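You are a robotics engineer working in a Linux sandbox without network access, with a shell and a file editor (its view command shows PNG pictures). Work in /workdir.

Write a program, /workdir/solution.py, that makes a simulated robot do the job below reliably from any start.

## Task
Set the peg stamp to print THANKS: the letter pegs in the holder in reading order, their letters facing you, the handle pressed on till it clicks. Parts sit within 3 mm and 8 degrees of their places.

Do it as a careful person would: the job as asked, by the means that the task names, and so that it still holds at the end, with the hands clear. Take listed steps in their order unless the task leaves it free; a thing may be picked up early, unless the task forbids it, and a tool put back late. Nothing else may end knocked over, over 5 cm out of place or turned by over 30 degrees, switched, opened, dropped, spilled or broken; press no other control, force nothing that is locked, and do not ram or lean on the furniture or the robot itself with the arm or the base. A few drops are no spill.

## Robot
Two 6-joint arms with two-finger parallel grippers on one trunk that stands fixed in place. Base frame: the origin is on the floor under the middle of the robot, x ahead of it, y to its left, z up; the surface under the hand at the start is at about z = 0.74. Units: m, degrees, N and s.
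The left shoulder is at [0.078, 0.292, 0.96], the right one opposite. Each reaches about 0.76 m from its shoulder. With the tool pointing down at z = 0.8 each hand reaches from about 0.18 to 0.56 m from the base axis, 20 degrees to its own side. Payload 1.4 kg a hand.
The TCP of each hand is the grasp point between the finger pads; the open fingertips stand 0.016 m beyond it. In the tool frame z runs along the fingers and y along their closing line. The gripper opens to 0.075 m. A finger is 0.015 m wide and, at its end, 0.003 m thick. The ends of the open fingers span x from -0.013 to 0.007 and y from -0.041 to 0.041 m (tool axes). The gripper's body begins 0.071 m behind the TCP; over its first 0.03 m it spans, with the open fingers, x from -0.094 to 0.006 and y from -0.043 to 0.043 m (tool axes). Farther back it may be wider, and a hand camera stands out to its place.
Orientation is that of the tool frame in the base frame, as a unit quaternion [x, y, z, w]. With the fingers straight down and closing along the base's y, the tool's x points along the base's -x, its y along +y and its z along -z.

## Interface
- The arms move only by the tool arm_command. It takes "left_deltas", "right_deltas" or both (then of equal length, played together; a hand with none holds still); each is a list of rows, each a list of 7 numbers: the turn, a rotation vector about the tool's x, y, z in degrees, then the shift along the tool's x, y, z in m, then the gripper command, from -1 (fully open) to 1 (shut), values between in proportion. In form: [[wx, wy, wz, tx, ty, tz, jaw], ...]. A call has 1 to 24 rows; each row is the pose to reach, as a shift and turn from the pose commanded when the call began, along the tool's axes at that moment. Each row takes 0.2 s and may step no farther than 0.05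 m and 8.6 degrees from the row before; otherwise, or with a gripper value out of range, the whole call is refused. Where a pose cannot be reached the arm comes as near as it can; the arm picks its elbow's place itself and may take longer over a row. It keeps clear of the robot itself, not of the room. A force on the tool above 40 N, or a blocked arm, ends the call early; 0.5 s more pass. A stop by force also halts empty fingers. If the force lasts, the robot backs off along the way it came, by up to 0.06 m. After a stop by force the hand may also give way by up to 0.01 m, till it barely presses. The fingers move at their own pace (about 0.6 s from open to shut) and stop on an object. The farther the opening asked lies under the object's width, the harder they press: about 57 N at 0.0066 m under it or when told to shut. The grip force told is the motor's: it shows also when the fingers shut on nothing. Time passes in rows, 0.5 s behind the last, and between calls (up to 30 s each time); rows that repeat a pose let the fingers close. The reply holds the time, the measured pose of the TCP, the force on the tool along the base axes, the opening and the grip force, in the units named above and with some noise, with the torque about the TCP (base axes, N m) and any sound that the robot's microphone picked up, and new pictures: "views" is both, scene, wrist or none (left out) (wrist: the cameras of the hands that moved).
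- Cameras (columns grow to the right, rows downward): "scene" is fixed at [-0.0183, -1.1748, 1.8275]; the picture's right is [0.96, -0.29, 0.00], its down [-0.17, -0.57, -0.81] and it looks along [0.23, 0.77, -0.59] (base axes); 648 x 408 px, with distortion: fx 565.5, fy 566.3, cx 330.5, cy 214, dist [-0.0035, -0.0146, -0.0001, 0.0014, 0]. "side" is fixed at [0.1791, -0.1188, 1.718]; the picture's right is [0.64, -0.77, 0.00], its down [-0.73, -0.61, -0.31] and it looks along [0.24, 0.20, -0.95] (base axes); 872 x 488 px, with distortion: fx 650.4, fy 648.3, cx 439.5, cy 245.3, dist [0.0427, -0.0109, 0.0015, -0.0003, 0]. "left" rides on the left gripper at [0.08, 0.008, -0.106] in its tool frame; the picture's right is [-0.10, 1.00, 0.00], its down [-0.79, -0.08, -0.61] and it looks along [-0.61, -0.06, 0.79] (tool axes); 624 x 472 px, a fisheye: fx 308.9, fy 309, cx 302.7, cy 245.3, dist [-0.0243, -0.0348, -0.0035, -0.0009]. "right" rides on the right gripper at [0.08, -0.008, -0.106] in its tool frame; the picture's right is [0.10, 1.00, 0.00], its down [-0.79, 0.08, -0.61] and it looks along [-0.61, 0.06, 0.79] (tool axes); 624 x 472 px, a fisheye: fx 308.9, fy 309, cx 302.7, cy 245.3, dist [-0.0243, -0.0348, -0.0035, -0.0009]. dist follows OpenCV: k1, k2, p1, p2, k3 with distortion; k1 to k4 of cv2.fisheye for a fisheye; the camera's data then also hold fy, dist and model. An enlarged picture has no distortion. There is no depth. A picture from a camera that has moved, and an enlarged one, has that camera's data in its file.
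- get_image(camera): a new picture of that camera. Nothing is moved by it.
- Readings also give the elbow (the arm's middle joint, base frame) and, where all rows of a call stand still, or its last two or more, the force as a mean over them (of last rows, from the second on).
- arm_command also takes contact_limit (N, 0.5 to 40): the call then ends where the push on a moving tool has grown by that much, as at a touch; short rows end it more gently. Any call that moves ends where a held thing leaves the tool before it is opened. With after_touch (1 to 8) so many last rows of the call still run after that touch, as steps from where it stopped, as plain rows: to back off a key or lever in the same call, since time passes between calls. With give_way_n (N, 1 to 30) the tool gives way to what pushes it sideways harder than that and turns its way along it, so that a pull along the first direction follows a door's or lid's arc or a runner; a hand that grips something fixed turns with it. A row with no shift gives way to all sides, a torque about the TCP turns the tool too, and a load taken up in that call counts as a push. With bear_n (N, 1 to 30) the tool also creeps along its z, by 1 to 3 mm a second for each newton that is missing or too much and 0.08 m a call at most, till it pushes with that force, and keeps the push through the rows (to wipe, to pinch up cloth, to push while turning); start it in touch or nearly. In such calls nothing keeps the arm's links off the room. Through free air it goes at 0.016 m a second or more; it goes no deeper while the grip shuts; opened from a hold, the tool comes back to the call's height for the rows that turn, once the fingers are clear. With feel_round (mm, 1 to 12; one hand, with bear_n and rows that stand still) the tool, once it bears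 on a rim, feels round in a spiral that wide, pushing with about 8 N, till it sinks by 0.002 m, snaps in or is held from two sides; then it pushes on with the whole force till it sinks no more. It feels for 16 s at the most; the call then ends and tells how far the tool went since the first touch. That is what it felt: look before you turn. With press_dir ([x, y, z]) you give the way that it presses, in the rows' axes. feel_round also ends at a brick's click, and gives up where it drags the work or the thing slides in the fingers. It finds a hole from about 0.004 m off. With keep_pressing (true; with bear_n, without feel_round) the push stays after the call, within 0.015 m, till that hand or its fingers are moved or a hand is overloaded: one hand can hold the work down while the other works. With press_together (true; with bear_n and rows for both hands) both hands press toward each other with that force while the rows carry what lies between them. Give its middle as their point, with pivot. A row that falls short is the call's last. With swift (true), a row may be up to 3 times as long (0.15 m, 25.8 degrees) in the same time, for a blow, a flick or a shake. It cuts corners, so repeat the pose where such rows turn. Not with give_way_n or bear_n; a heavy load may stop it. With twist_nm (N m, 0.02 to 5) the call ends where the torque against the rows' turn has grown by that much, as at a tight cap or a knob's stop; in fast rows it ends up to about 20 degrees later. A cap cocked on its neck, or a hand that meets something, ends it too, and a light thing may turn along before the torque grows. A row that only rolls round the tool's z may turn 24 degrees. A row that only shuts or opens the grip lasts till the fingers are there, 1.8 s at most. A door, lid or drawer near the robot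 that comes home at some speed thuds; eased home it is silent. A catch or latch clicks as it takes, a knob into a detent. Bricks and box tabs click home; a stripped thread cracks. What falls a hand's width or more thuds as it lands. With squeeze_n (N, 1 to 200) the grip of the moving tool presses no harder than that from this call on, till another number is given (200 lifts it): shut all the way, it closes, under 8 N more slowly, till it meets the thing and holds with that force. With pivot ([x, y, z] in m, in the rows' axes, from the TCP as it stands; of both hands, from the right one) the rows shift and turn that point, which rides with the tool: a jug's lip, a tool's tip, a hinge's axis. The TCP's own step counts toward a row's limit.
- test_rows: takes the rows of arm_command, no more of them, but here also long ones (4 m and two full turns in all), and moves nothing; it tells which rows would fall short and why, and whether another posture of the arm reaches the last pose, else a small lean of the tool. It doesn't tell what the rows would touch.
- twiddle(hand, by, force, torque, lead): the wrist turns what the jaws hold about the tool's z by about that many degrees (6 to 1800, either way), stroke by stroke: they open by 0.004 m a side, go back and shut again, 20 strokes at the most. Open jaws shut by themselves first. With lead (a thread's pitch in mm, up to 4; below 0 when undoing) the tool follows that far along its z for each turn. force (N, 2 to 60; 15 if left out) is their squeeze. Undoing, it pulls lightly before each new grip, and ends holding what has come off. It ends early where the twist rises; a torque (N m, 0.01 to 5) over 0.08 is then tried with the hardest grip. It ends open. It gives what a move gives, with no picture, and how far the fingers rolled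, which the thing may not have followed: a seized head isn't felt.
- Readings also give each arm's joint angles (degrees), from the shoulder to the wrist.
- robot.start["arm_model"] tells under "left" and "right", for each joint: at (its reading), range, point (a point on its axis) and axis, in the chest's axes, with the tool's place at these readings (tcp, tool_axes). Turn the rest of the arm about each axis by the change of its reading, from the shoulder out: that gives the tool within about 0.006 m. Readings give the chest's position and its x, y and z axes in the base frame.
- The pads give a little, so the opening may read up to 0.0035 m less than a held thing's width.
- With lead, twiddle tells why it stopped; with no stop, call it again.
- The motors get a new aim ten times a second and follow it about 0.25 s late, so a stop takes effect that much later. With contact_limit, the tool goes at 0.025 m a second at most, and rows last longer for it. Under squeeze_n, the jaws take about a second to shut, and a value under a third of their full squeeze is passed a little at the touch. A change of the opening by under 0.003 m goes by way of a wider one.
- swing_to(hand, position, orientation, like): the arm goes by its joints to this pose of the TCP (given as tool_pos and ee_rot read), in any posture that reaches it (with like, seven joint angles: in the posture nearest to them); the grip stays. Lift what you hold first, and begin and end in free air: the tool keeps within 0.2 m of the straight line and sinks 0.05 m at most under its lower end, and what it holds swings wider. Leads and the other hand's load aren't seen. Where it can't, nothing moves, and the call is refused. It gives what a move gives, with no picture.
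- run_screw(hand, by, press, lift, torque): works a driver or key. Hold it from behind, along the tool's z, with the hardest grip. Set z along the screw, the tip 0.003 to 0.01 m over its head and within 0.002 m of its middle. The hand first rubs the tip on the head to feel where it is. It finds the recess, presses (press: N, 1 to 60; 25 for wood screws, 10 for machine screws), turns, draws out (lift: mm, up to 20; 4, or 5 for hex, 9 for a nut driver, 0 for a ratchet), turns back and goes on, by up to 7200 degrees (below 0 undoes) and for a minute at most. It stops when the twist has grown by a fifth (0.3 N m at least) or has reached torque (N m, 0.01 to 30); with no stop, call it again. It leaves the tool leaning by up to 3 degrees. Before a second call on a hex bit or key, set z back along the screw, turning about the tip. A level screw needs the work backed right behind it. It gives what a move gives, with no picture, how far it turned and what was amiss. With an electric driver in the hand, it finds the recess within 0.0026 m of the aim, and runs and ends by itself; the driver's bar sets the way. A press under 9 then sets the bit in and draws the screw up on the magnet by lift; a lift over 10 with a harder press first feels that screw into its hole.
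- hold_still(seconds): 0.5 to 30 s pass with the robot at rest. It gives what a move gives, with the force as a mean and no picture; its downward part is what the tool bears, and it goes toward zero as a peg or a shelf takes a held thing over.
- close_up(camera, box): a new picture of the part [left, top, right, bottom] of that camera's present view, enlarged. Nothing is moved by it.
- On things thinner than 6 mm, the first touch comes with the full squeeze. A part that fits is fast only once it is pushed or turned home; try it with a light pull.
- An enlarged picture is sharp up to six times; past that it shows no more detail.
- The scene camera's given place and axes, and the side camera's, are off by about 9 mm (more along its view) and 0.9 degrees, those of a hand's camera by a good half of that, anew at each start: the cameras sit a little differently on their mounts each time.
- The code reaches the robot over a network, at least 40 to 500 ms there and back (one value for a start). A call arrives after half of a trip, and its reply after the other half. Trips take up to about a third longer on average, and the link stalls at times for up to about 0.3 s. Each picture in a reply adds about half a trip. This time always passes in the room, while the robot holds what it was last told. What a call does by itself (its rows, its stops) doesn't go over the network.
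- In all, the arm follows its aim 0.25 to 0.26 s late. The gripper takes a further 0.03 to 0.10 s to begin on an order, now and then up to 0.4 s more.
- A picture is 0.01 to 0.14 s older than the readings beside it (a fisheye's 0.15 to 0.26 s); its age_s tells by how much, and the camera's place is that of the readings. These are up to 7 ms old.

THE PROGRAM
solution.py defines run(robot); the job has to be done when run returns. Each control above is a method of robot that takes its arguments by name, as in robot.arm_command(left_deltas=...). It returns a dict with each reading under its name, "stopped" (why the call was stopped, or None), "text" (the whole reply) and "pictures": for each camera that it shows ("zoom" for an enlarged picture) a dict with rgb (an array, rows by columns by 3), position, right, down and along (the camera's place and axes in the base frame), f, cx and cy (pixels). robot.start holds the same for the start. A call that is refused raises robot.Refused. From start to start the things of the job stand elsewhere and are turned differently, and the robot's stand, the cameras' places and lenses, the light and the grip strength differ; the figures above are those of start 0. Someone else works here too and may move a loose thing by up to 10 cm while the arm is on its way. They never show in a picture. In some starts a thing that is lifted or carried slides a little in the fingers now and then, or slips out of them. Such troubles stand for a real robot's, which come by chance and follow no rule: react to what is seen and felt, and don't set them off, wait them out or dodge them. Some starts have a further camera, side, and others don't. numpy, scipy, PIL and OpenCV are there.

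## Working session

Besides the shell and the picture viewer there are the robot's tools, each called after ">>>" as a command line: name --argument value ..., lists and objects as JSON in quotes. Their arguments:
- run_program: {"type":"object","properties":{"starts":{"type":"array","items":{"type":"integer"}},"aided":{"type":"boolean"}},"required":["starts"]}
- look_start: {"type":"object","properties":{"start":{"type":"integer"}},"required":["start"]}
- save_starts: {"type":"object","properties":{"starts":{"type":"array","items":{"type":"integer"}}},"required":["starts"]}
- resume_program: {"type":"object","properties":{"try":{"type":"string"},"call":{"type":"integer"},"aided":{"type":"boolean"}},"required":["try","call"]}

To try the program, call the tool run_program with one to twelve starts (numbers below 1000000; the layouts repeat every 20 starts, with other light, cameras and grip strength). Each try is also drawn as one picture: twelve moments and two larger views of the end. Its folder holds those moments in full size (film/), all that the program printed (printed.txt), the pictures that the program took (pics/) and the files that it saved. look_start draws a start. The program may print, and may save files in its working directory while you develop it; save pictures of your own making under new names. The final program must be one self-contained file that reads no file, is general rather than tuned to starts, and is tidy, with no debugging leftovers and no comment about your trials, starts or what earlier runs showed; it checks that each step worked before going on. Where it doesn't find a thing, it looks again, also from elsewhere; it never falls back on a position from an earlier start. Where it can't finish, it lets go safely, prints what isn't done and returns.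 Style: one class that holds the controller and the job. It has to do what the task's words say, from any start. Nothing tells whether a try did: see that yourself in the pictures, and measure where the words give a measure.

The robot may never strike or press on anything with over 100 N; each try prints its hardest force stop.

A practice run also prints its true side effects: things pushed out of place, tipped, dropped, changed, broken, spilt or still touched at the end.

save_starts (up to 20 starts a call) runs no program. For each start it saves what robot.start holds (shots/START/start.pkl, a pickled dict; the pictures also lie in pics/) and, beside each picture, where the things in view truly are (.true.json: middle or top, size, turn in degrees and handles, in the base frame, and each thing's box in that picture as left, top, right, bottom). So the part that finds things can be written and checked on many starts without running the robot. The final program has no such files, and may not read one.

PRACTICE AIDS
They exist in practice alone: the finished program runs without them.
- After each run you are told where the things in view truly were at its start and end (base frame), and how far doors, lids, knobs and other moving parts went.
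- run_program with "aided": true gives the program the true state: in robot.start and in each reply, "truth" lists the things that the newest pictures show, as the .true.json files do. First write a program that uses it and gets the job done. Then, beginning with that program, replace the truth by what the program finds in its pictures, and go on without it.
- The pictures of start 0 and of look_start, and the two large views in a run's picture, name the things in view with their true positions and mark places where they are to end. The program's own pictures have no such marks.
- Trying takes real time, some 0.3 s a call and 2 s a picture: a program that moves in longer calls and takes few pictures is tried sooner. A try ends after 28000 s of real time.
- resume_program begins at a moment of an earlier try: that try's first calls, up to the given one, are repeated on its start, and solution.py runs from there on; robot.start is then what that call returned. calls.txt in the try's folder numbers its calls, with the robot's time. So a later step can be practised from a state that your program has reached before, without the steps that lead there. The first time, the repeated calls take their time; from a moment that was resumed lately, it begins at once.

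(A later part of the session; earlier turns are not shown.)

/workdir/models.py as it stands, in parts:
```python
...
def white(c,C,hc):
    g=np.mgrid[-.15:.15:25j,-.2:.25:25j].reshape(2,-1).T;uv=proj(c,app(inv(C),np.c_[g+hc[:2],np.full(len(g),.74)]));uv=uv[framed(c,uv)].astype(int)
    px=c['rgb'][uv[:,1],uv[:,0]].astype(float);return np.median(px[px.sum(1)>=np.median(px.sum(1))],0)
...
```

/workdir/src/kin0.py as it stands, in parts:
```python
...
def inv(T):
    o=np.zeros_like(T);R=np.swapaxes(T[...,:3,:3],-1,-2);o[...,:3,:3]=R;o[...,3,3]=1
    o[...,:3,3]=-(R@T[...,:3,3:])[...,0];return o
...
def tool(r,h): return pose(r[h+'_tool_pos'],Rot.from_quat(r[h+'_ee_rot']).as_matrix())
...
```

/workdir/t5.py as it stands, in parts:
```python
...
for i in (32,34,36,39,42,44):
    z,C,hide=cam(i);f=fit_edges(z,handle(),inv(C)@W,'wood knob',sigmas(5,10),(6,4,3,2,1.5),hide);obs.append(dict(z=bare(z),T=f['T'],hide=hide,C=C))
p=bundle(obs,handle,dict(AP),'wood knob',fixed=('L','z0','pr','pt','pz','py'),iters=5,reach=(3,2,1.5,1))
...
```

View /workdir/runs/007_start9/film.png

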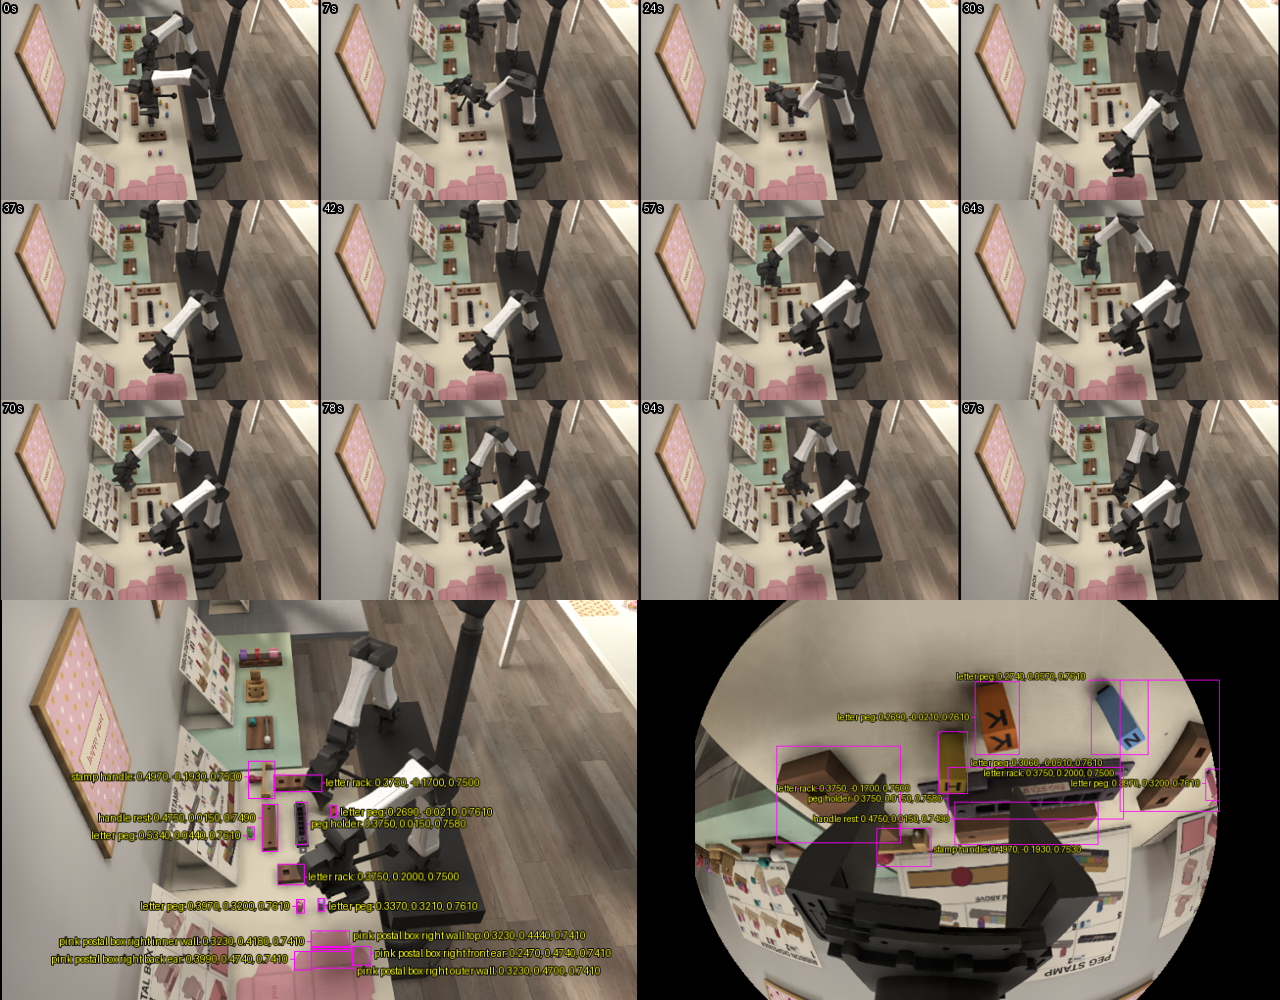

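```bash
cd /workdir; mkdir -p p; cat > p/a_geometry.py <<'E'
"""Sets the peg stamp to THANKS and presses its handle on.

Both wrist cameras first look at the holder from several sides, which gives the arms' joint and camera errors
and shows where everything lies. Each part is then measured by fitting its outline to enlarged pictures, moved
in as few grasps as reach and room allow, steered into its place by sight, and checked there.
"""
import itertools
from types import SimpleNamespace

import cv2
import numpy as np
from scipy import ndimage
from scipy.optimize import least_squares
from scipy.spatial import ConvexHull
from scipy.spatial.transform import Rotation
from scipy.special import expit

MM = 1e-3
DEG = np.pi / 180
TABLE = 0.74
UP = np.array([0.0, 0.0, 1.0])
WORD = "THANKS"


# ---------------------------------------------------------------- poses (4 x 4 matrices, also stacked)

def norm(v):
    return np.linalg.norm(v, axis=-1)


def unit(v):
    return v / (norm(v)[..., None] + 1e-12)


def shift(x, y=None, z=None):
    v = np.asarray(x, float) if y is None else np.stack(np.broadcast_arrays(x, y, z), -1)
    pose = np.tile(np.eye(4), v.shape[:-1] + (1, 1))
    pose[..., :3, 3] = v
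    return pose


def turn(axis, angle):
    angle = np.asarray(angle, float)
    i, j = (axis + 1) % 3, (axis + 2) % 3
    pose = np.tile(np.eye(4), angle.shape + (1, 1))
    pose[..., i, i] = pose[..., j, j] = np.cos(angle)
    pose[..., j, i], pose[..., i, j] = np.sin(angle), -np.sin(angle)
    return pose


def screw(x):
    """The pose with rotation vector x[:3] and shift x[3:]."""
    x = np.asarray(x, float)
    pose = shift(x[..., 3:])
    pose[..., :3, :3] = Rotation.from_rotvec(x[..., :3].reshape(-1, 3)).as_matrix().reshape(x.shape[:-1] + (3, 3))
    return pose


def unscrew(pose):
    turns = Rotation.from_matrix(pose[..., :3, :3].reshape(-1, 3, 3)).as_rotvec()
    return np.concatenate([turns.reshape(pose.shape[:-2] + (3,)), pose[..., :3, 3]], -1)


def inverse(pose):
    back = np.zeros_like(pose)
    back[..., :3, :3] = np.swapaxes(pose[..., :3, :3], -1, -2)
    back[..., :3, 3:] = -back[..., :3, :3] @ pose[..., :3, 3:]
    back[..., 3, 3] = 1
    return back


def place(pose, points):
    """Points (n x 3) given in the frame of a pose, in the frame around it."""
    return points @ np.swapaxes(pose[..., :3, :3], -1, -2) + pose[..., None, :3, 3]


def apart(a, b):
    """Distance and angle between two poses."""
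    step = unscrew(inverse(a) @ b)
    return norm(step[..., 3:]), norm(step[..., :3])


def between(a, b, count=40):
    """The straight way from one pose to another."""
    return a @ screw(np.linspace(0, 1, count)[:, None] * unscrew(inverse(a) @ b))


def grid(*axes):
    return np.array(list(itertools.product(*axes)), float)


def spread(degrees, millimetres):
    """Covariance of a screw from the standard deviations of its turn and shift."""
    return np.diag(np.r_[np.ones(3) * degrees * DEG, np.ones(3) * millimetres * MM] ** 2)


def seen_from(pose, covariance):
    """A covariance given along the outer axes, along the axes of the pose."""
    axes = np.kron(np.eye(2), pose[:3, :3])
    return axes.T @ covariance @ axes


# ---------------------------------------------------------------- the arms

SIDES = {"left": 1.0, "right": -1.0}
JOINT_LOW = np.array([-148, -88, 2, -88, 2, -118]) * DEG
JOINT_HIGH = np.array([173, 118, 175, 88, 178, 118]) * DEG
JOINT_LAG = np.array([0.14, 0.4, 0.25, 0.18, 0.24, 0.22]) * DEG
JOINT_PLAY = np.array([0.1, 0.04, 0.04, 0.04, 0.04, 0.04]) * DEG
LINK_MASSES = [(1, 1.4, [0, 0, 0.13]), (2, 1.0, [0.12, 0, 0.05]), (3, 0.45, [0, 0, -0.05]),
               (4, 0.35, [0, 0, 0]), (5, 0.6, [0, 0, -0.08])]
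DOWN = np.diag([-1.0, 1.0, -1.0, 1.0])
WRIST_TO_TOOL = shift(-0.044, 0, -0.1663) @ DOWN
WIDEST = 75 * MM

# An arm's errors: six joint offsets, six sags per N m, and the screw of its camera's mount.
ERROR_MEAN = np.r_[np.zeros(6), np.array([0, 0.07, -0.13, 0.55, 0.45, 0]) * DEG, np.zeros(6)]
ERROR_SPREAD = np.r_[np.array([1.5, 1.5, 1.5, 3, 3, 3, 0.01, 0.1, 0.1, 0.3, 0.3, 0.01, 0.5, 0.5, 0.5]) * DEG,
                     np.array([5, 5, 10]) * MM]


def links(side, q):
    """The frames of the six links, and that of the tool."""
    base = shift(0.06, 0.3 * side, 0.96) @ turn(2, -side * q[..., 0])
    upper = base @ shift(0.02, 0, 0) @ turn(1, q[..., 1])
    fore = upper @ shift(0, 0, 0.264) @ turn(1, q[..., 2] - np.pi / 2)
    knuckle = fore @ shift(0.245, 0, 0.06) @ turn(1, q[..., 3] - np.pi / 2)
    wrist = knuckle @ shift(0, 0, -0.074) @ turn(0, side * (q[..., 4] - np.pi / 2))
    hand = wrist @ turn(2, side * q[..., 5])
    return base, upper, fore, knuckle, wrist, hand, hand @ WRIST_TO_TOOL


def solve(side, tool):
    """Joint angles for a pose of the tool, and how far the elbow is from stretched (below 0: out of reach)."""
    hand = tool @ inverse(WRIST_TO_TOOL)
    wrist = hand[..., :3, 3] - [0.06, 0.3 * side, 0.96]
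    yaw = np.arctan2(wrist[..., 1], wrist[..., 0])
    axes = turn(2, -yaw) @ hand
    pitch = np.arctan2(axes[..., 0, 2], axes[..., 2, 2])
    lean = -np.arcsin(np.clip(axes[..., 1, 2], -1, 1))
    roll = np.arctan2(axes[..., 1, 0], axes[..., 1, 1])
    out = np.hypot(wrist[..., 0], wrist[..., 1]) - 0.02 + 0.074 * np.sin(pitch)
    high = wrist[..., 2] + 0.074 * np.cos(pitch)
    upper, fore = 0.264, np.hypot(0.245, 0.06)
    cosine = (out ** 2 + high ** 2 - upper ** 2 - fore ** 2) / (2 * upper * fore)
    bend = np.arccos(np.clip(cosine, -1, 1))
    shoulder = np.arctan2(out, high) - np.arctan2(fore * np.sin(bend), upper + fore * np.cos(bend))
    elbow = bend + np.arctan2(0.06, 0.245)
    q = [-side * yaw, shoulder, elbow, pitch - shoulder - elbow + np.pi, side * lean + np.pi / 2, side * roll]
    return np.stack(q, -1), np.where(cosine < 1, bend, 1 - cosine)


def joint_errors(side, q, errors):
    """What the joints truly stand beyond their readings: offsets and the sag under the links' weight."""
    frames = links(side, q)
    torques = []
    for joint, (axis, sign) in enumerate(zip((2, 1, 1, 1, 0, 2), (-side, 1, 1, 1, side, side))):
        moment = sum(mass * (frames[link][..., :3, :] @ np.r_[middle, 1] - frames[joint][..., :3, 3])
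                     for link, mass, middle in LINK_MASSES if link >= joint)
        torques.append(sign * (np.cross(moment, -9.81 * UP) * frames[joint][..., :3, axis]).sum(-1))
    return errors[:6] + errors[6:12] * np.stack(torques, -1)


def pointing(yaw, pitch, roll):
    """The tool pointing down, leaned ahead by pitch towards yaw and rolled about itself (degrees)."""
    return turn(2, yaw * DEG) @ turn(1, -pitch * DEG) @ turn(2, roll * DEG) @ DOWN


E
cat > p/b_shapes.py <<'E'
# ---------------------------------------------------------------- shapes (given in mm, kept in m)

def barrel(profile):
    """Corners of a turned body from (height, radius) pairs."""
    return np.array([[radius * np.cos(a), radius * np.sin(a), z]
                     for z, radius in profile for a in np.arange(16) * np.pi / 8])


def stack_planes(pieces):
    """The planes of convex pieces as one array, short lists filled up with their last plane."""
    most = max(map(len, pieces))
    return np.array([np.r_[planes, np.repeat(planes[-1:], most - len(planes), 0)] for planes in pieces])


def edge_samples(a, b, normal, other, rounding, step):
    """Rows of point, tangent, the normals of both faces, edge radius and weight."""
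    count = max(1, round(norm(b - a) / step))
    return [np.r_[(a + (b - a) * (k + 0.5) / count) * MM, unit(b - a), normal, other, rounding * MM,
                  norm(b - a) / count / step] for k in range(count)]


def make_shape(colour, pieces, step, marks=(), spots=()):
    """A body of convex pieces (corners, edge radius), with printed lines (a, b, normal) and coloured spots."""
    planes, edges = [], []
    for corners, rounding in pieces:
        hull = ConvexHull(corners)
        faces = hull.equations
        planes.append(faces[np.unique(faces.round(5), axis=0, return_index=True)[1]] * [1, 1, 1, MM])
        for face, k in itertools.product(range(len(faces)), range(3)):
            beside = hull.neighbors[face, k]
            if beside > face and faces[face, :3] @ faces[beside, :3] < 0.99999:
                a, b = corners[np.delete(hull.simplices[face], k)]
                edges += edge_samples(a, b, faces[face, :3], faces[beside, :3], rounding, step)
    planes, edges = stack_planes(planes), np.array(edges)
    for near, far in ((6, 9), (9, 6)):
        probes = edges[:, :3] + 0.1 * MM * (edges[:, near:near + 3] - 0.3 * edges[:, far:far + 3])
        edges = edges[~((planes[..., :3] @ probes.T + planes[..., 3:]).max(1) < 0).any(0)]
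    for a, b, normal in marks:
        edges = np.r_[edges, edge_samples(np.array(a), np.array(b), normal, normal, 0, step)]
    corners = np.concatenate([corners for corners, _ in pieces]) * MM
    boxes = np.array([[c.min(0), c.max(0)] for c, _ in pieces]) * MM
    return SimpleNamespace(colour=colour, planes=planes, edges=edges, corners=corners, boxes=boxes,
                           spots=[(name, points * MM) for name, points in spots])


def holder_shape():
    """The holder in its cradle: origin on the table, the row of sockets along y, the label facing -x."""
    pieces = [(grid([-13.3, 13.3], [-79, 79], [7.6, 28]), 1.2), (grid([-18.95, 18.95], [-84.55, 84.55], [0.4, 3.75]), 0.5)]
    for end in (-1, 1):
        pieces.append((grid([-18.95, 18.95], [end * 79.55, end * 84.55], [0.4, 16.2]), 0.5))
        pieces.append((grid([-11.95, 11.95], [end * 83, end * 106.5], [0.4, 3.8]), 0.5))
        pieces += [(grid([side * 13.95, side * 18.95], [end * 45, end * 84.55], [0.4, 16.2]), 0.5) for side in (-1, 1)]
    label = [(-13.5, -25.1, 17.5), (-13.5, 25.1, 17.5), (-13.5, 25.1, 26.1), (-13.5, -25.1, 26.1)]
    return make_shape("holder", pieces, 2.5, [(label[k - 1], label[k], (-1, 0, 0)) for k in range(4)])


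def board_shape(length, width, height):
    """A rack or the handle's rest: origin on the table, long along y."""
    return make_shape("brown", [(grid([-width / 2, width / 2], [-length / 2, length / 2], [0, height]), 0.8)], 4)


def peg_shape(letter):
    """A peg: origin in the middle of its coloured body, the dark foot below, the side letter facing -x."""
    return make_shape(letter, [(grid([-8, 8], [-8, 8], [-19, 19]), 0.5)], 1.5,
                      spots=[(letter, grid([-6.5, 6.5], [-6.5, 6.5], [-17, -8, 0, 8, 17]))])


def handle_shape():
    """The handle without its pins: origin between the soles of its legs, the bar along y, the knob up."""
    pieces = [(grid([-10.8, 10.8], [-79, 79], [22, 31.6]), 1.0),
              (barrel([(31, 9.1), (49.4, 8.25)]), 0),
              (barrel([(49.4, 8.25), (62.7, 14.8), (70.8, 14.5), (73.2, 12.8), (75.2, 8)]), 0)]
    pieces += [(grid([-11, 11], [end * 62.1, end * 78.2], [0, 23]), 1.0) for end in (-1, 1)]
    wood = np.r_[grid([-8, 8], np.linspace(-75, 75, 7), [27]), grid([-8, 8], [-70, 70], [3, 13])]
    knob = np.r_[grid([-8, 8], [-8, 8], [66]), grid([0], [0], [42, 52, 72])]
    return make_shape("wood knob", pieces, 2.5, spots=[("wood", wood), ("knob", knob)])


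# Cuts through a finger, in the tool's frame: z, front x, back x, inner y, outer y at the front and the back.
FINGER = np.array([[16, 6.7, -3, 0, 2.55, 1], [13.5, 7, -7.35, 0, 3, 2.2], [-12, 7, -25.9, 0, 7.55, 6],
                   [-35, 7, -51.7, 2.6, 17.2, 14], [-58, 7, -92, 2.6, 28, 22]])


def gripper_shape(opening):
    """The fingers and the plate behind them, as the hand's camera sees them."""
    cuts = [np.array([[front, inner, z], [front, outer, z], [back, inner, z], [back, thin, z]])
            for z, front, back, inner, outer, thin in FINGER]
    pieces = [((np.r_[a, b] + [0, opening / 2 / MM, 0]) * [1, side, 1], 0)
              for a, b in zip(cuts, cuts[1:]) for side in (-1, 1)]
    shape = make_shape("black", pieces + [(grid([-96, 8], [-68, 68], [-95, -55]), 0)], 2)
    shape.edges = shape.edges[shape.edges[:, 2] > -34.5 * MM]
    return shape


def hand_balls(opening):
    """Balls (x, y, z, radius) that fill the fingers, the gripper's body and its camera."""
    balls = []
    for z in (14.5, 10, 5, -1, -8, -16, -25, -35, -46):
        _, front, back, inner, outer, _ = [np.interp(-z, -FINGER[:, 0], column) for column in FINGER.T]
        radius = (outer - inner) / 2
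        for x in np.linspace(back + radius, front - radius, 2 + int((front - back) / (5 + 2 * radius))):
            balls += [[x, side * (opening / 2 / MM + inner + radius), z, radius] for side in (-1, 1)]
    half = max(46, 30 + opening / 2 / MM) - 12
    balls += [[x, y, z, 14] for x, y, z in grid(np.linspace(-84, -4, 5), np.linspace(-half, half, 5), [-68])]
    balls += [[x, y, -86, 14] for x, y in grid([-84, -44, -4], [-half, 0, half])]
    balls += [[-44, 0, -120, 34], [10, 0, -125, 12], [35, 0, -125, 12], [60, 0, -125, 14], [90, 0, -121, 28]]
    return np.array(balls) * MM


# Balls on the wrist and the forearm: link, x, y, z, radius.
ARM_BALLS = [(4, 0, 0, 0, 0.04), (4, 0.05, 0, 0, 0.036), (4, -0.05, 0, 0, 0.036), (3, 0, 0, 0, 0.045),
             (2, 0.18, 0, 0.06, 0.04), (2, 0.11, 0, 0.06, 0.04)]
PLATFORM = SimpleNamespace(boxes=np.array([[[-0.3, -0.42, 0.84], [0.12, 0.42, 0.94]]]))
PARKED_ARM = SimpleNamespace(boxes=np.array([[[-0.05, -0.1, -0.03], [0.38, 0.12, 0.35]]]))
POSTER = SimpleNamespace(boxes=np.array([[[0, -0.6, -0.05], [0.2, 0.6, 0.32]]]))
HOLDER = holder_shape()
BOARDS = [board_shape(160, 56, 20), board_shape(176, 44, 18)]
PARTS = {**{letter: peg_shape(letter) for letter in WORD}, "handle": handle_shape()}


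def clearance(points, radii, things, far=0.03):
    """The least gap, up to far, between balls (points: ... x n x 3) and the boxes of the things."""
    flat = points.reshape(-1, 3)
    radii = np.broadcast_to(radii, points.shape[:-1]).ravel()
    gaps = np.full(len(flat), far)
    for thing in things:
        boxes = thing.shape.boxes
        bounds = place(thing.pose, grid(*np.c_[boxes[:, 0].min(0), boxes[:, 1].max(0)]))
        near = np.arange(len(flat))
        for axis in (2, 1, 0):
            reach = np.ptp(bounds[:, axis]) / 2 + far + radii[near]
            near = near[np.abs(flat[near, axis] - bounds[:, axis].mean()) < reach]
        local = place(inverse(thing.pose), flat[near])
        for low, high in boxes:
            beyond = np.maximum(low - local, local - high)
            gap = norm(np.maximum(beyond, 0)) + np.minimum(beyond.max(-1), 0) - radii[near]
            gaps[near] = np.minimum(gaps[near], gap)
    return gaps.reshape(points.shape[:-1]).min(-1)


E
cat > p/c_vision.py <<'E'
# ---------------------------------------------------------------- pictures

# Hue, its tolerance, least and most saturation, least and most brightness: logarithms against the table's white.
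COLOURS = {
    "T": (27, 13, 0.24, 0.72, -1.6, 1), "H": (-80, 10, 0.33, 3, -1.8, 1), "A": (-137, 22, 0.28, 3, -1.8, 1),
    "N": (130, 22, 0.25, 3, -1.8, 1), "K": (-46, 12, 0.45, 3, -1.1, 1), "S": (62, 13, 0.33, 3, -1.5, 1),
    "knob": (18, 16, 0.6, 3, -3, 0), "wood": (-54, 13, 0.2, 0.65, -1.2, 1), "brown": (-35, 17, 0.22, 0.9, -2.2, -0.4),
    "holder": (55, 40, 0.08, 0.42, -3, -0.55), "black": (0, 999, -1, 0.3, -4, -0.85),
    "table": (0, 999, -1, 0.12, -0.45, 1),
}
FISHEYE_EDGE = 1.03


def project(lens, points):
    """Pixels of points given in the camera's frame."""
    x, y, z = np.moveaxis(points, -1, 0)
    if lens.dist is None:
        scale = 1 / np.maximum(z, 1e-3)
    else:
        radius = np.hypot(x, y) + 1e-12
        angle = np.minimum(np.arctan2(radius, z), 1.3)
        scale = angle * np.polyval(np.r_[lens.dist[::-1], 1], angle ** 2) / radius
    return np.stack([lens.cx + lens.f * scale * x, lens.cy + lens.fy * scale * y], -1)


def sample(image, uv):
    """The image's values at these pixels."""
    flat = uv.reshape(-1, 2).astype(np.float32)
    padded = np.resize(flat, (len(flat) // 1024 + 1, 1024, 2))
    values = cv2.remap(image, padded, None, cv2.INTER_LINEAR, borderMode=cv2.BORDER_REPLICATE)
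    return values.reshape((-1,) + image.shape[2:])[:len(flat)].reshape(uv.shape[:-1] + image.shape[2:])


def framed(lens, points, uv):
    """Whether points (camera frame) at these pixels lie within the picture."""
    inside = (np.abs(uv - lens.size / 2) < lens.size / 2 - 4).all(-1)
    return inside & (points[..., 2] > np.cos(FISHEYE_EDGE) * norm(points))


def likeness(rgb, names):
    """From 0 to 1, how well colours (as shares of the table's white) fit one of the named ones."""
    logs = np.log(rgb)
    red, blue = logs[..., 0] - logs[..., 1], logs[..., 2] - logs[..., 1]
    hue, saturation = np.degrees(np.arctan2(blue, red)), np.hypot(red, blue)
    light = logs[..., 1] + np.maximum(np.maximum(red, blue), 0)
    best = 0
    for name in names.split():
        middle, tolerance, pale, rich, dark, bright = COLOURS[name]
        fits = expit((tolerance - np.abs((hue - middle + 180) % 360 - 180)) / 2.5)
        fits *= expit((saturation - pale) / 0.025) * expit((rich - saturation) / 0.03)
        best = np.maximum(best, fits * expit((light - dark) / 0.08) * expit((bright - light) / 0.08))
    return best


def blocked(planes, eye, points, far=1.0, grow=0.0):
    """Whether the way from the eye to each point, drawn out to far times its length, meets a convex piece."""
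    height = (planes[..., :3] @ eye + planes[..., 3] - grow)[..., None]
    slope = planes[..., :3] @ (points - eye).T
    entering = slope < 0
    reached = -height / np.where(entering, np.minimum(slope, -1e-12), np.maximum(slope, 1e-12))
    return (np.where(entering, reached, 0).max(1) < np.where(entering, far, np.minimum(reached, far)).min(1)).any(0)


def hidden(view, points, things):
    """Whether the gripper or one of the things stands between the camera and points in the base frame."""
    covered = np.zeros(len(points), bool)
    for thing in [view.gripper, *things]:
        local = place(inverse(thing.pose), np.r_[view.pose[None, :3, 3], points])
        bounds = thing.shape.corners
        middle, radius = bounds.mean(0), norm(np.ptp(bounds, axis=0))
        near = norm(np.cross(unit(local[1:] - local[0]), middle - local[0])) < radius
        covered[near] |= blocked(thing.shape.planes, local[0], local[1:][near], grow=thing.grow)
    return covered


def clear_mask(view):
    """Where, in a fisheye picture at a quarter of its size, the gripper does not cover the room."""
    angles = grid(np.arange(-1.1, 1.1, 0.008), np.arange(-0.85, 0.85, 0.008))
    rays = np.c_[unit(angles) * np.sin(norm(angles))[:, None], np.cos(norm(angles))]
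    uv = project(view, rays)
    free = framed(view, rays, uv) & ~hidden(view, place(view.pose, rays), [])
    mask = np.zeros(view.size[::-1] // 4, np.uint8)
    mask[tuple((uv[free, ::-1] // 4).astype(int).T)] = 1
    return cv2.erode(mask, np.ones((3, 3))).astype(np.float32)


def colours_at(view, points):
    """The colours at points of the base frame in a fisheye picture, and whether it shows them."""
    uv = project(view, place(inverse(view.pose), points))
    return sample(view.image, uv), sample(view.clear, uv / 4 - 0.4)


def vote(views, colour, points):
    """How well points have a colour in all the pictures that show them."""
    total, count = 0, 0.3
    for view in views:
        rgb, shown = colours_at(view, points)
        total, count = total + shown * likeness(rgb, colour), count + shown
    return total / count


def patches(views, colour, height, width, length, yaws, count):
    """The poses of the best rectangles of a colour at a height above the table."""
    cell = 4 * MM
    xs, ys = np.arange(0.12, 0.82, cell), np.arange(-0.56, 0.56, cell)
    points = np.stack(np.meshgrid(xs, ys, [TABLE + height], indexing="ij"), -1)[:, :, 0]
    votes = vote(views, colour, points).astype(np.float32)
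    half = int(np.hypot(width, length) / 2 / cell) + 5
    offsets = np.stack(np.mgrid[-half:half + 1, -half:half + 1], -1) * cell
    scores = []
    for yaw in yaws:
        beyond = (np.abs(offsets @ turn(2, yaw)[:2, :2]) - [width / 2, length / 2]).max(-1)
        inner, rim = beyond < 0, np.abs(beyond - 12 * MM) < 6 * MM
        scores.append(cv2.filter2D(votes, -1, inner / inner.sum() - rim / rim.sum(), borderType=cv2.BORDER_CONSTANT))
    best, poses = np.max(scores, 0), []
    for _ in range(count):
        i, j = np.unravel_index(best.argmax(), best.shape)
        if best[i, j] > 0.08:
            poses.append(shift(points[i, j]) @ turn(2, yaws[np.array(scores)[:, i, j].argmax()]))
            best[(np.abs(place(inverse(poses[-1]), points)[..., :2]) < [width, length * 0.6 + 0.01]).all(-1)] = 0
    return poses


def outline(shape, pose, view, things):
    """The shape's edges that a view shows: point, tangent, outward direction, whether on the rim, weight."""
    eye = (inverse(pose) @ view.pose)[:3, 3]
    edges = shape.edges
    sight = unit(eye - edges[:, :3])
    facing = (edges[:, 6:9] * sight).sum(1), (edges[:, 9:12] * sight).sum(1)
    bend = (edges[:, 6:9] * edges[:, 9:12]).sum(1)
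    rim = facing[0] * facing[1] < 0
    keep = rim | (np.minimum(*facing) > 0.15) & ((bend < 0.5) | (bend > 0.99999))
    edges, sight, bend, rim = edges[keep], sight[keep], bend[keep, None], rim[keep]
    middle = edges[:, 6:9] + edges[:, 9:12]
    outward = unit(np.cross(edges[:, 3:6], sight))
    outward *= np.where((outward * middle).sum(1) < 0, -1, 1)[:, None]
    points = edges[:, :3] + edges[:, 12:13] * (np.where(rim[:, None], outward, unit(middle)) - middle / (1 + bend))
    local = place(inverse(view.pose) @ pose, points)
    keep = framed(view, local, project(view, local)) & ~hidden(view, place(pose, points), things)
    keep &= ~blocked(shape.planes, eye, edges[:, :3] + 0.1 * MM * unit(middle))
    rim &= ~blocked(shape.planes, eye, edges[:, :3] + MM * outward, far=9.0)
    return points[keep], edges[keep, 3:6], outward[keep], rim[keep], edges[keep, 13]


def slide(shape, pose, view, things, reach):
    """The pose moved across the view, by up to reach, to where the outline best borders the shape's colour."""
    points, _, outward, rim, _ = outline(shape, pose, view, things)
    if rim.sum() < 6:
        return pose
    some = np.flatnonzero(rim)[::rim.sum() // 100 + 1]
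    points, outward = points[some], outward[some]
    across = np.linalg.svd((pose[:3, 3] - view.pose[:3, 3])[None])[2][1:]
    for span, depth in ((reach, max(2.5 * MM, reach / 8)), (reach / 6, 1.5 * MM)):
        steps = grid(*[np.linspace(-span, span, 21)] * 2)
        poses = shift(steps @ across) @ pose
        inner, outer = (project(view, place(inverse(view.pose) @ poses, points + side * depth * outward))
                        for side in (-1, 1))
        contrast = likeness(sample(view.image, inner), shape.colour) - likeness(sample(view.image, outer), shape.colour)
        pose = poses[np.argmax(contrast.mean(1) - 0.05 * (norm(steps) / reach) ** 2)]
    return pose


def match(shape, pose, view, things, reach):
    """For each edge point shown, the way in pixels to the picture's edge and its slopes by the shape's screw."""
    points, tangents, outward, rim, weights = outline(shape, pose, view, things)
    if reach > 1.6 * MM:
        points, tangents, outward, weights, rim = (a[rim] for a in (points, tangents, outward, weights, rim))
    local = inverse(view.pose) @ pose
    uv = project(view, place(local, points))
    motion = np.stack([project(view, place(local, points + 1e-6 * axis)) - uv for axis in np.eye(3)], 1) / 1e-6
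    along = unit((tangents[:, None] @ motion)[:, 0])
    across = along[:, ::-1] * [1, -1]
    across *= np.where(((outward[:, None] @ motion)[:, 0] * across).sum(1) < 0, -1, 1)[:, None]
    scale = view.f / norm(local[:3, 3])
    span = max(2.0, reach * scale)
    steps = np.arange(-int(span) - 5, int(span) + 6.0)
    lines = uv[:, None] + steps[:, None] * across[:, None]
    rgb = np.mean([sample(view.image, lines + k * along[:, None]) for k in (-1.2, 0, 1.2)], 0)
    like, tone = likeness(rgb, shape.colour), np.sqrt(rgb)
    change = norm(tone[:, 3:-1] - tone[:, 1:-3])
    before, here, after = change[:, :-2], change[:, 1:-1], change[:, 2:]
    fall = np.clip(like[:, :-6] + like[:, 1:-5] - like[:, 5:-1] - like[:, 6:], 0, 2) / 2
    trust = np.where(rim[:, None], fall + (0.03 if reach > 1.6 * MM else 0.2), 0.5)
    quality = np.minimum(here / 0.12, 1 + here) * (here >= before) * (here > after) * trust
    best = np.arange(len(uv)), np.argmax(quality * np.exp(-0.5 * (steps[3:-3] / (0.6 * span)) ** 2), 1)
    peak = (before - after)[best] / np.minimum((before - 2 * here + after)[best], -1e-9)
    slopes = (motion @ across[..., None])[..., 0]
    return SimpleNamespace(way=steps[3:-3][best[1]] + np.clip(peak / 2, -0.5, 0.5), span=span, rim=rim,
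                           slopes=np.c_[np.cross(points, slopes), slopes], quality=np.minimum(quality[best], 1),
                           weights=weights, noise=max(0.5, 0.12 * MM * scale), coloured=fall[best])


def fit(shape, pose, views, things, doubt, expected=None, slack=spread(0.25, 0.7), reaches=(5, 3, 1.5, 1, 0.7)):
    """The pose at which the shape's edges lie on those in the views.

    doubt is the covariance of the expected pose, slack that of each view's own error. The result tells the
    covariance that is left, the share of the rim that was found (score) and how much of the rim shows (seen).
    """
    expected = pose if expected is None else expected
    count = len(views)
    prior = np.kron(np.eye(count + 1), np.linalg.inv(slack))
    prior[:6, :6] = np.linalg.inv(doubt)
    own = np.zeros((count, 6))
    for reach in reaches:
        matches = [match(shape, pose @ screw(x), view, things, reach * MM) for x, view in zip(own, views)]
        slopes = np.concatenate([np.kron(np.r_[1, pick], m.slopes) for pick, m in zip(np.eye(count), matches)])
        way, span, noise, quality, weights, rim, coloured = (
            np.concatenate([np.broadcast_to(getattr(m, name), m.way.shape) for m in matches])
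            for name in ("way", "span", "noise", "quality", "weights", "rim", "coloured"))
        offset, step = np.r_[unscrew(inverse(expected) @ pose), own.ravel()], np.zeros(len(prior))
        for k in range(6):
            misses = (way - slopes @ step) / np.maximum(noise, 0.5 * span * 0.6 ** k)
            trust = 0.25 * quality * weights / (1 + misses ** 2) ** 2 / np.maximum(noise, 0.2 * span) ** 2
            information = slopes.T @ (slopes * trust[:, None]) + prior
            step = np.linalg.solve(information, slopes.T @ (trust * way) - prior @ offset)
        pose, own = pose @ screw(step[:6]), own + step[6:].reshape(-1, 6)
    found = (np.abs(way - slopes @ step) < 2 * noise) & (quality > 0.15)
    seen = weights @ rim
    return SimpleNamespace(pose=pose, doubt=np.linalg.inv(information)[:6, :6], seen=seen,
                           score=weights @ (found & rim) / (seen + 3), coloured=weights @ (coloured * rim) / (seen + 3))


E

```

```text
(no output)
```

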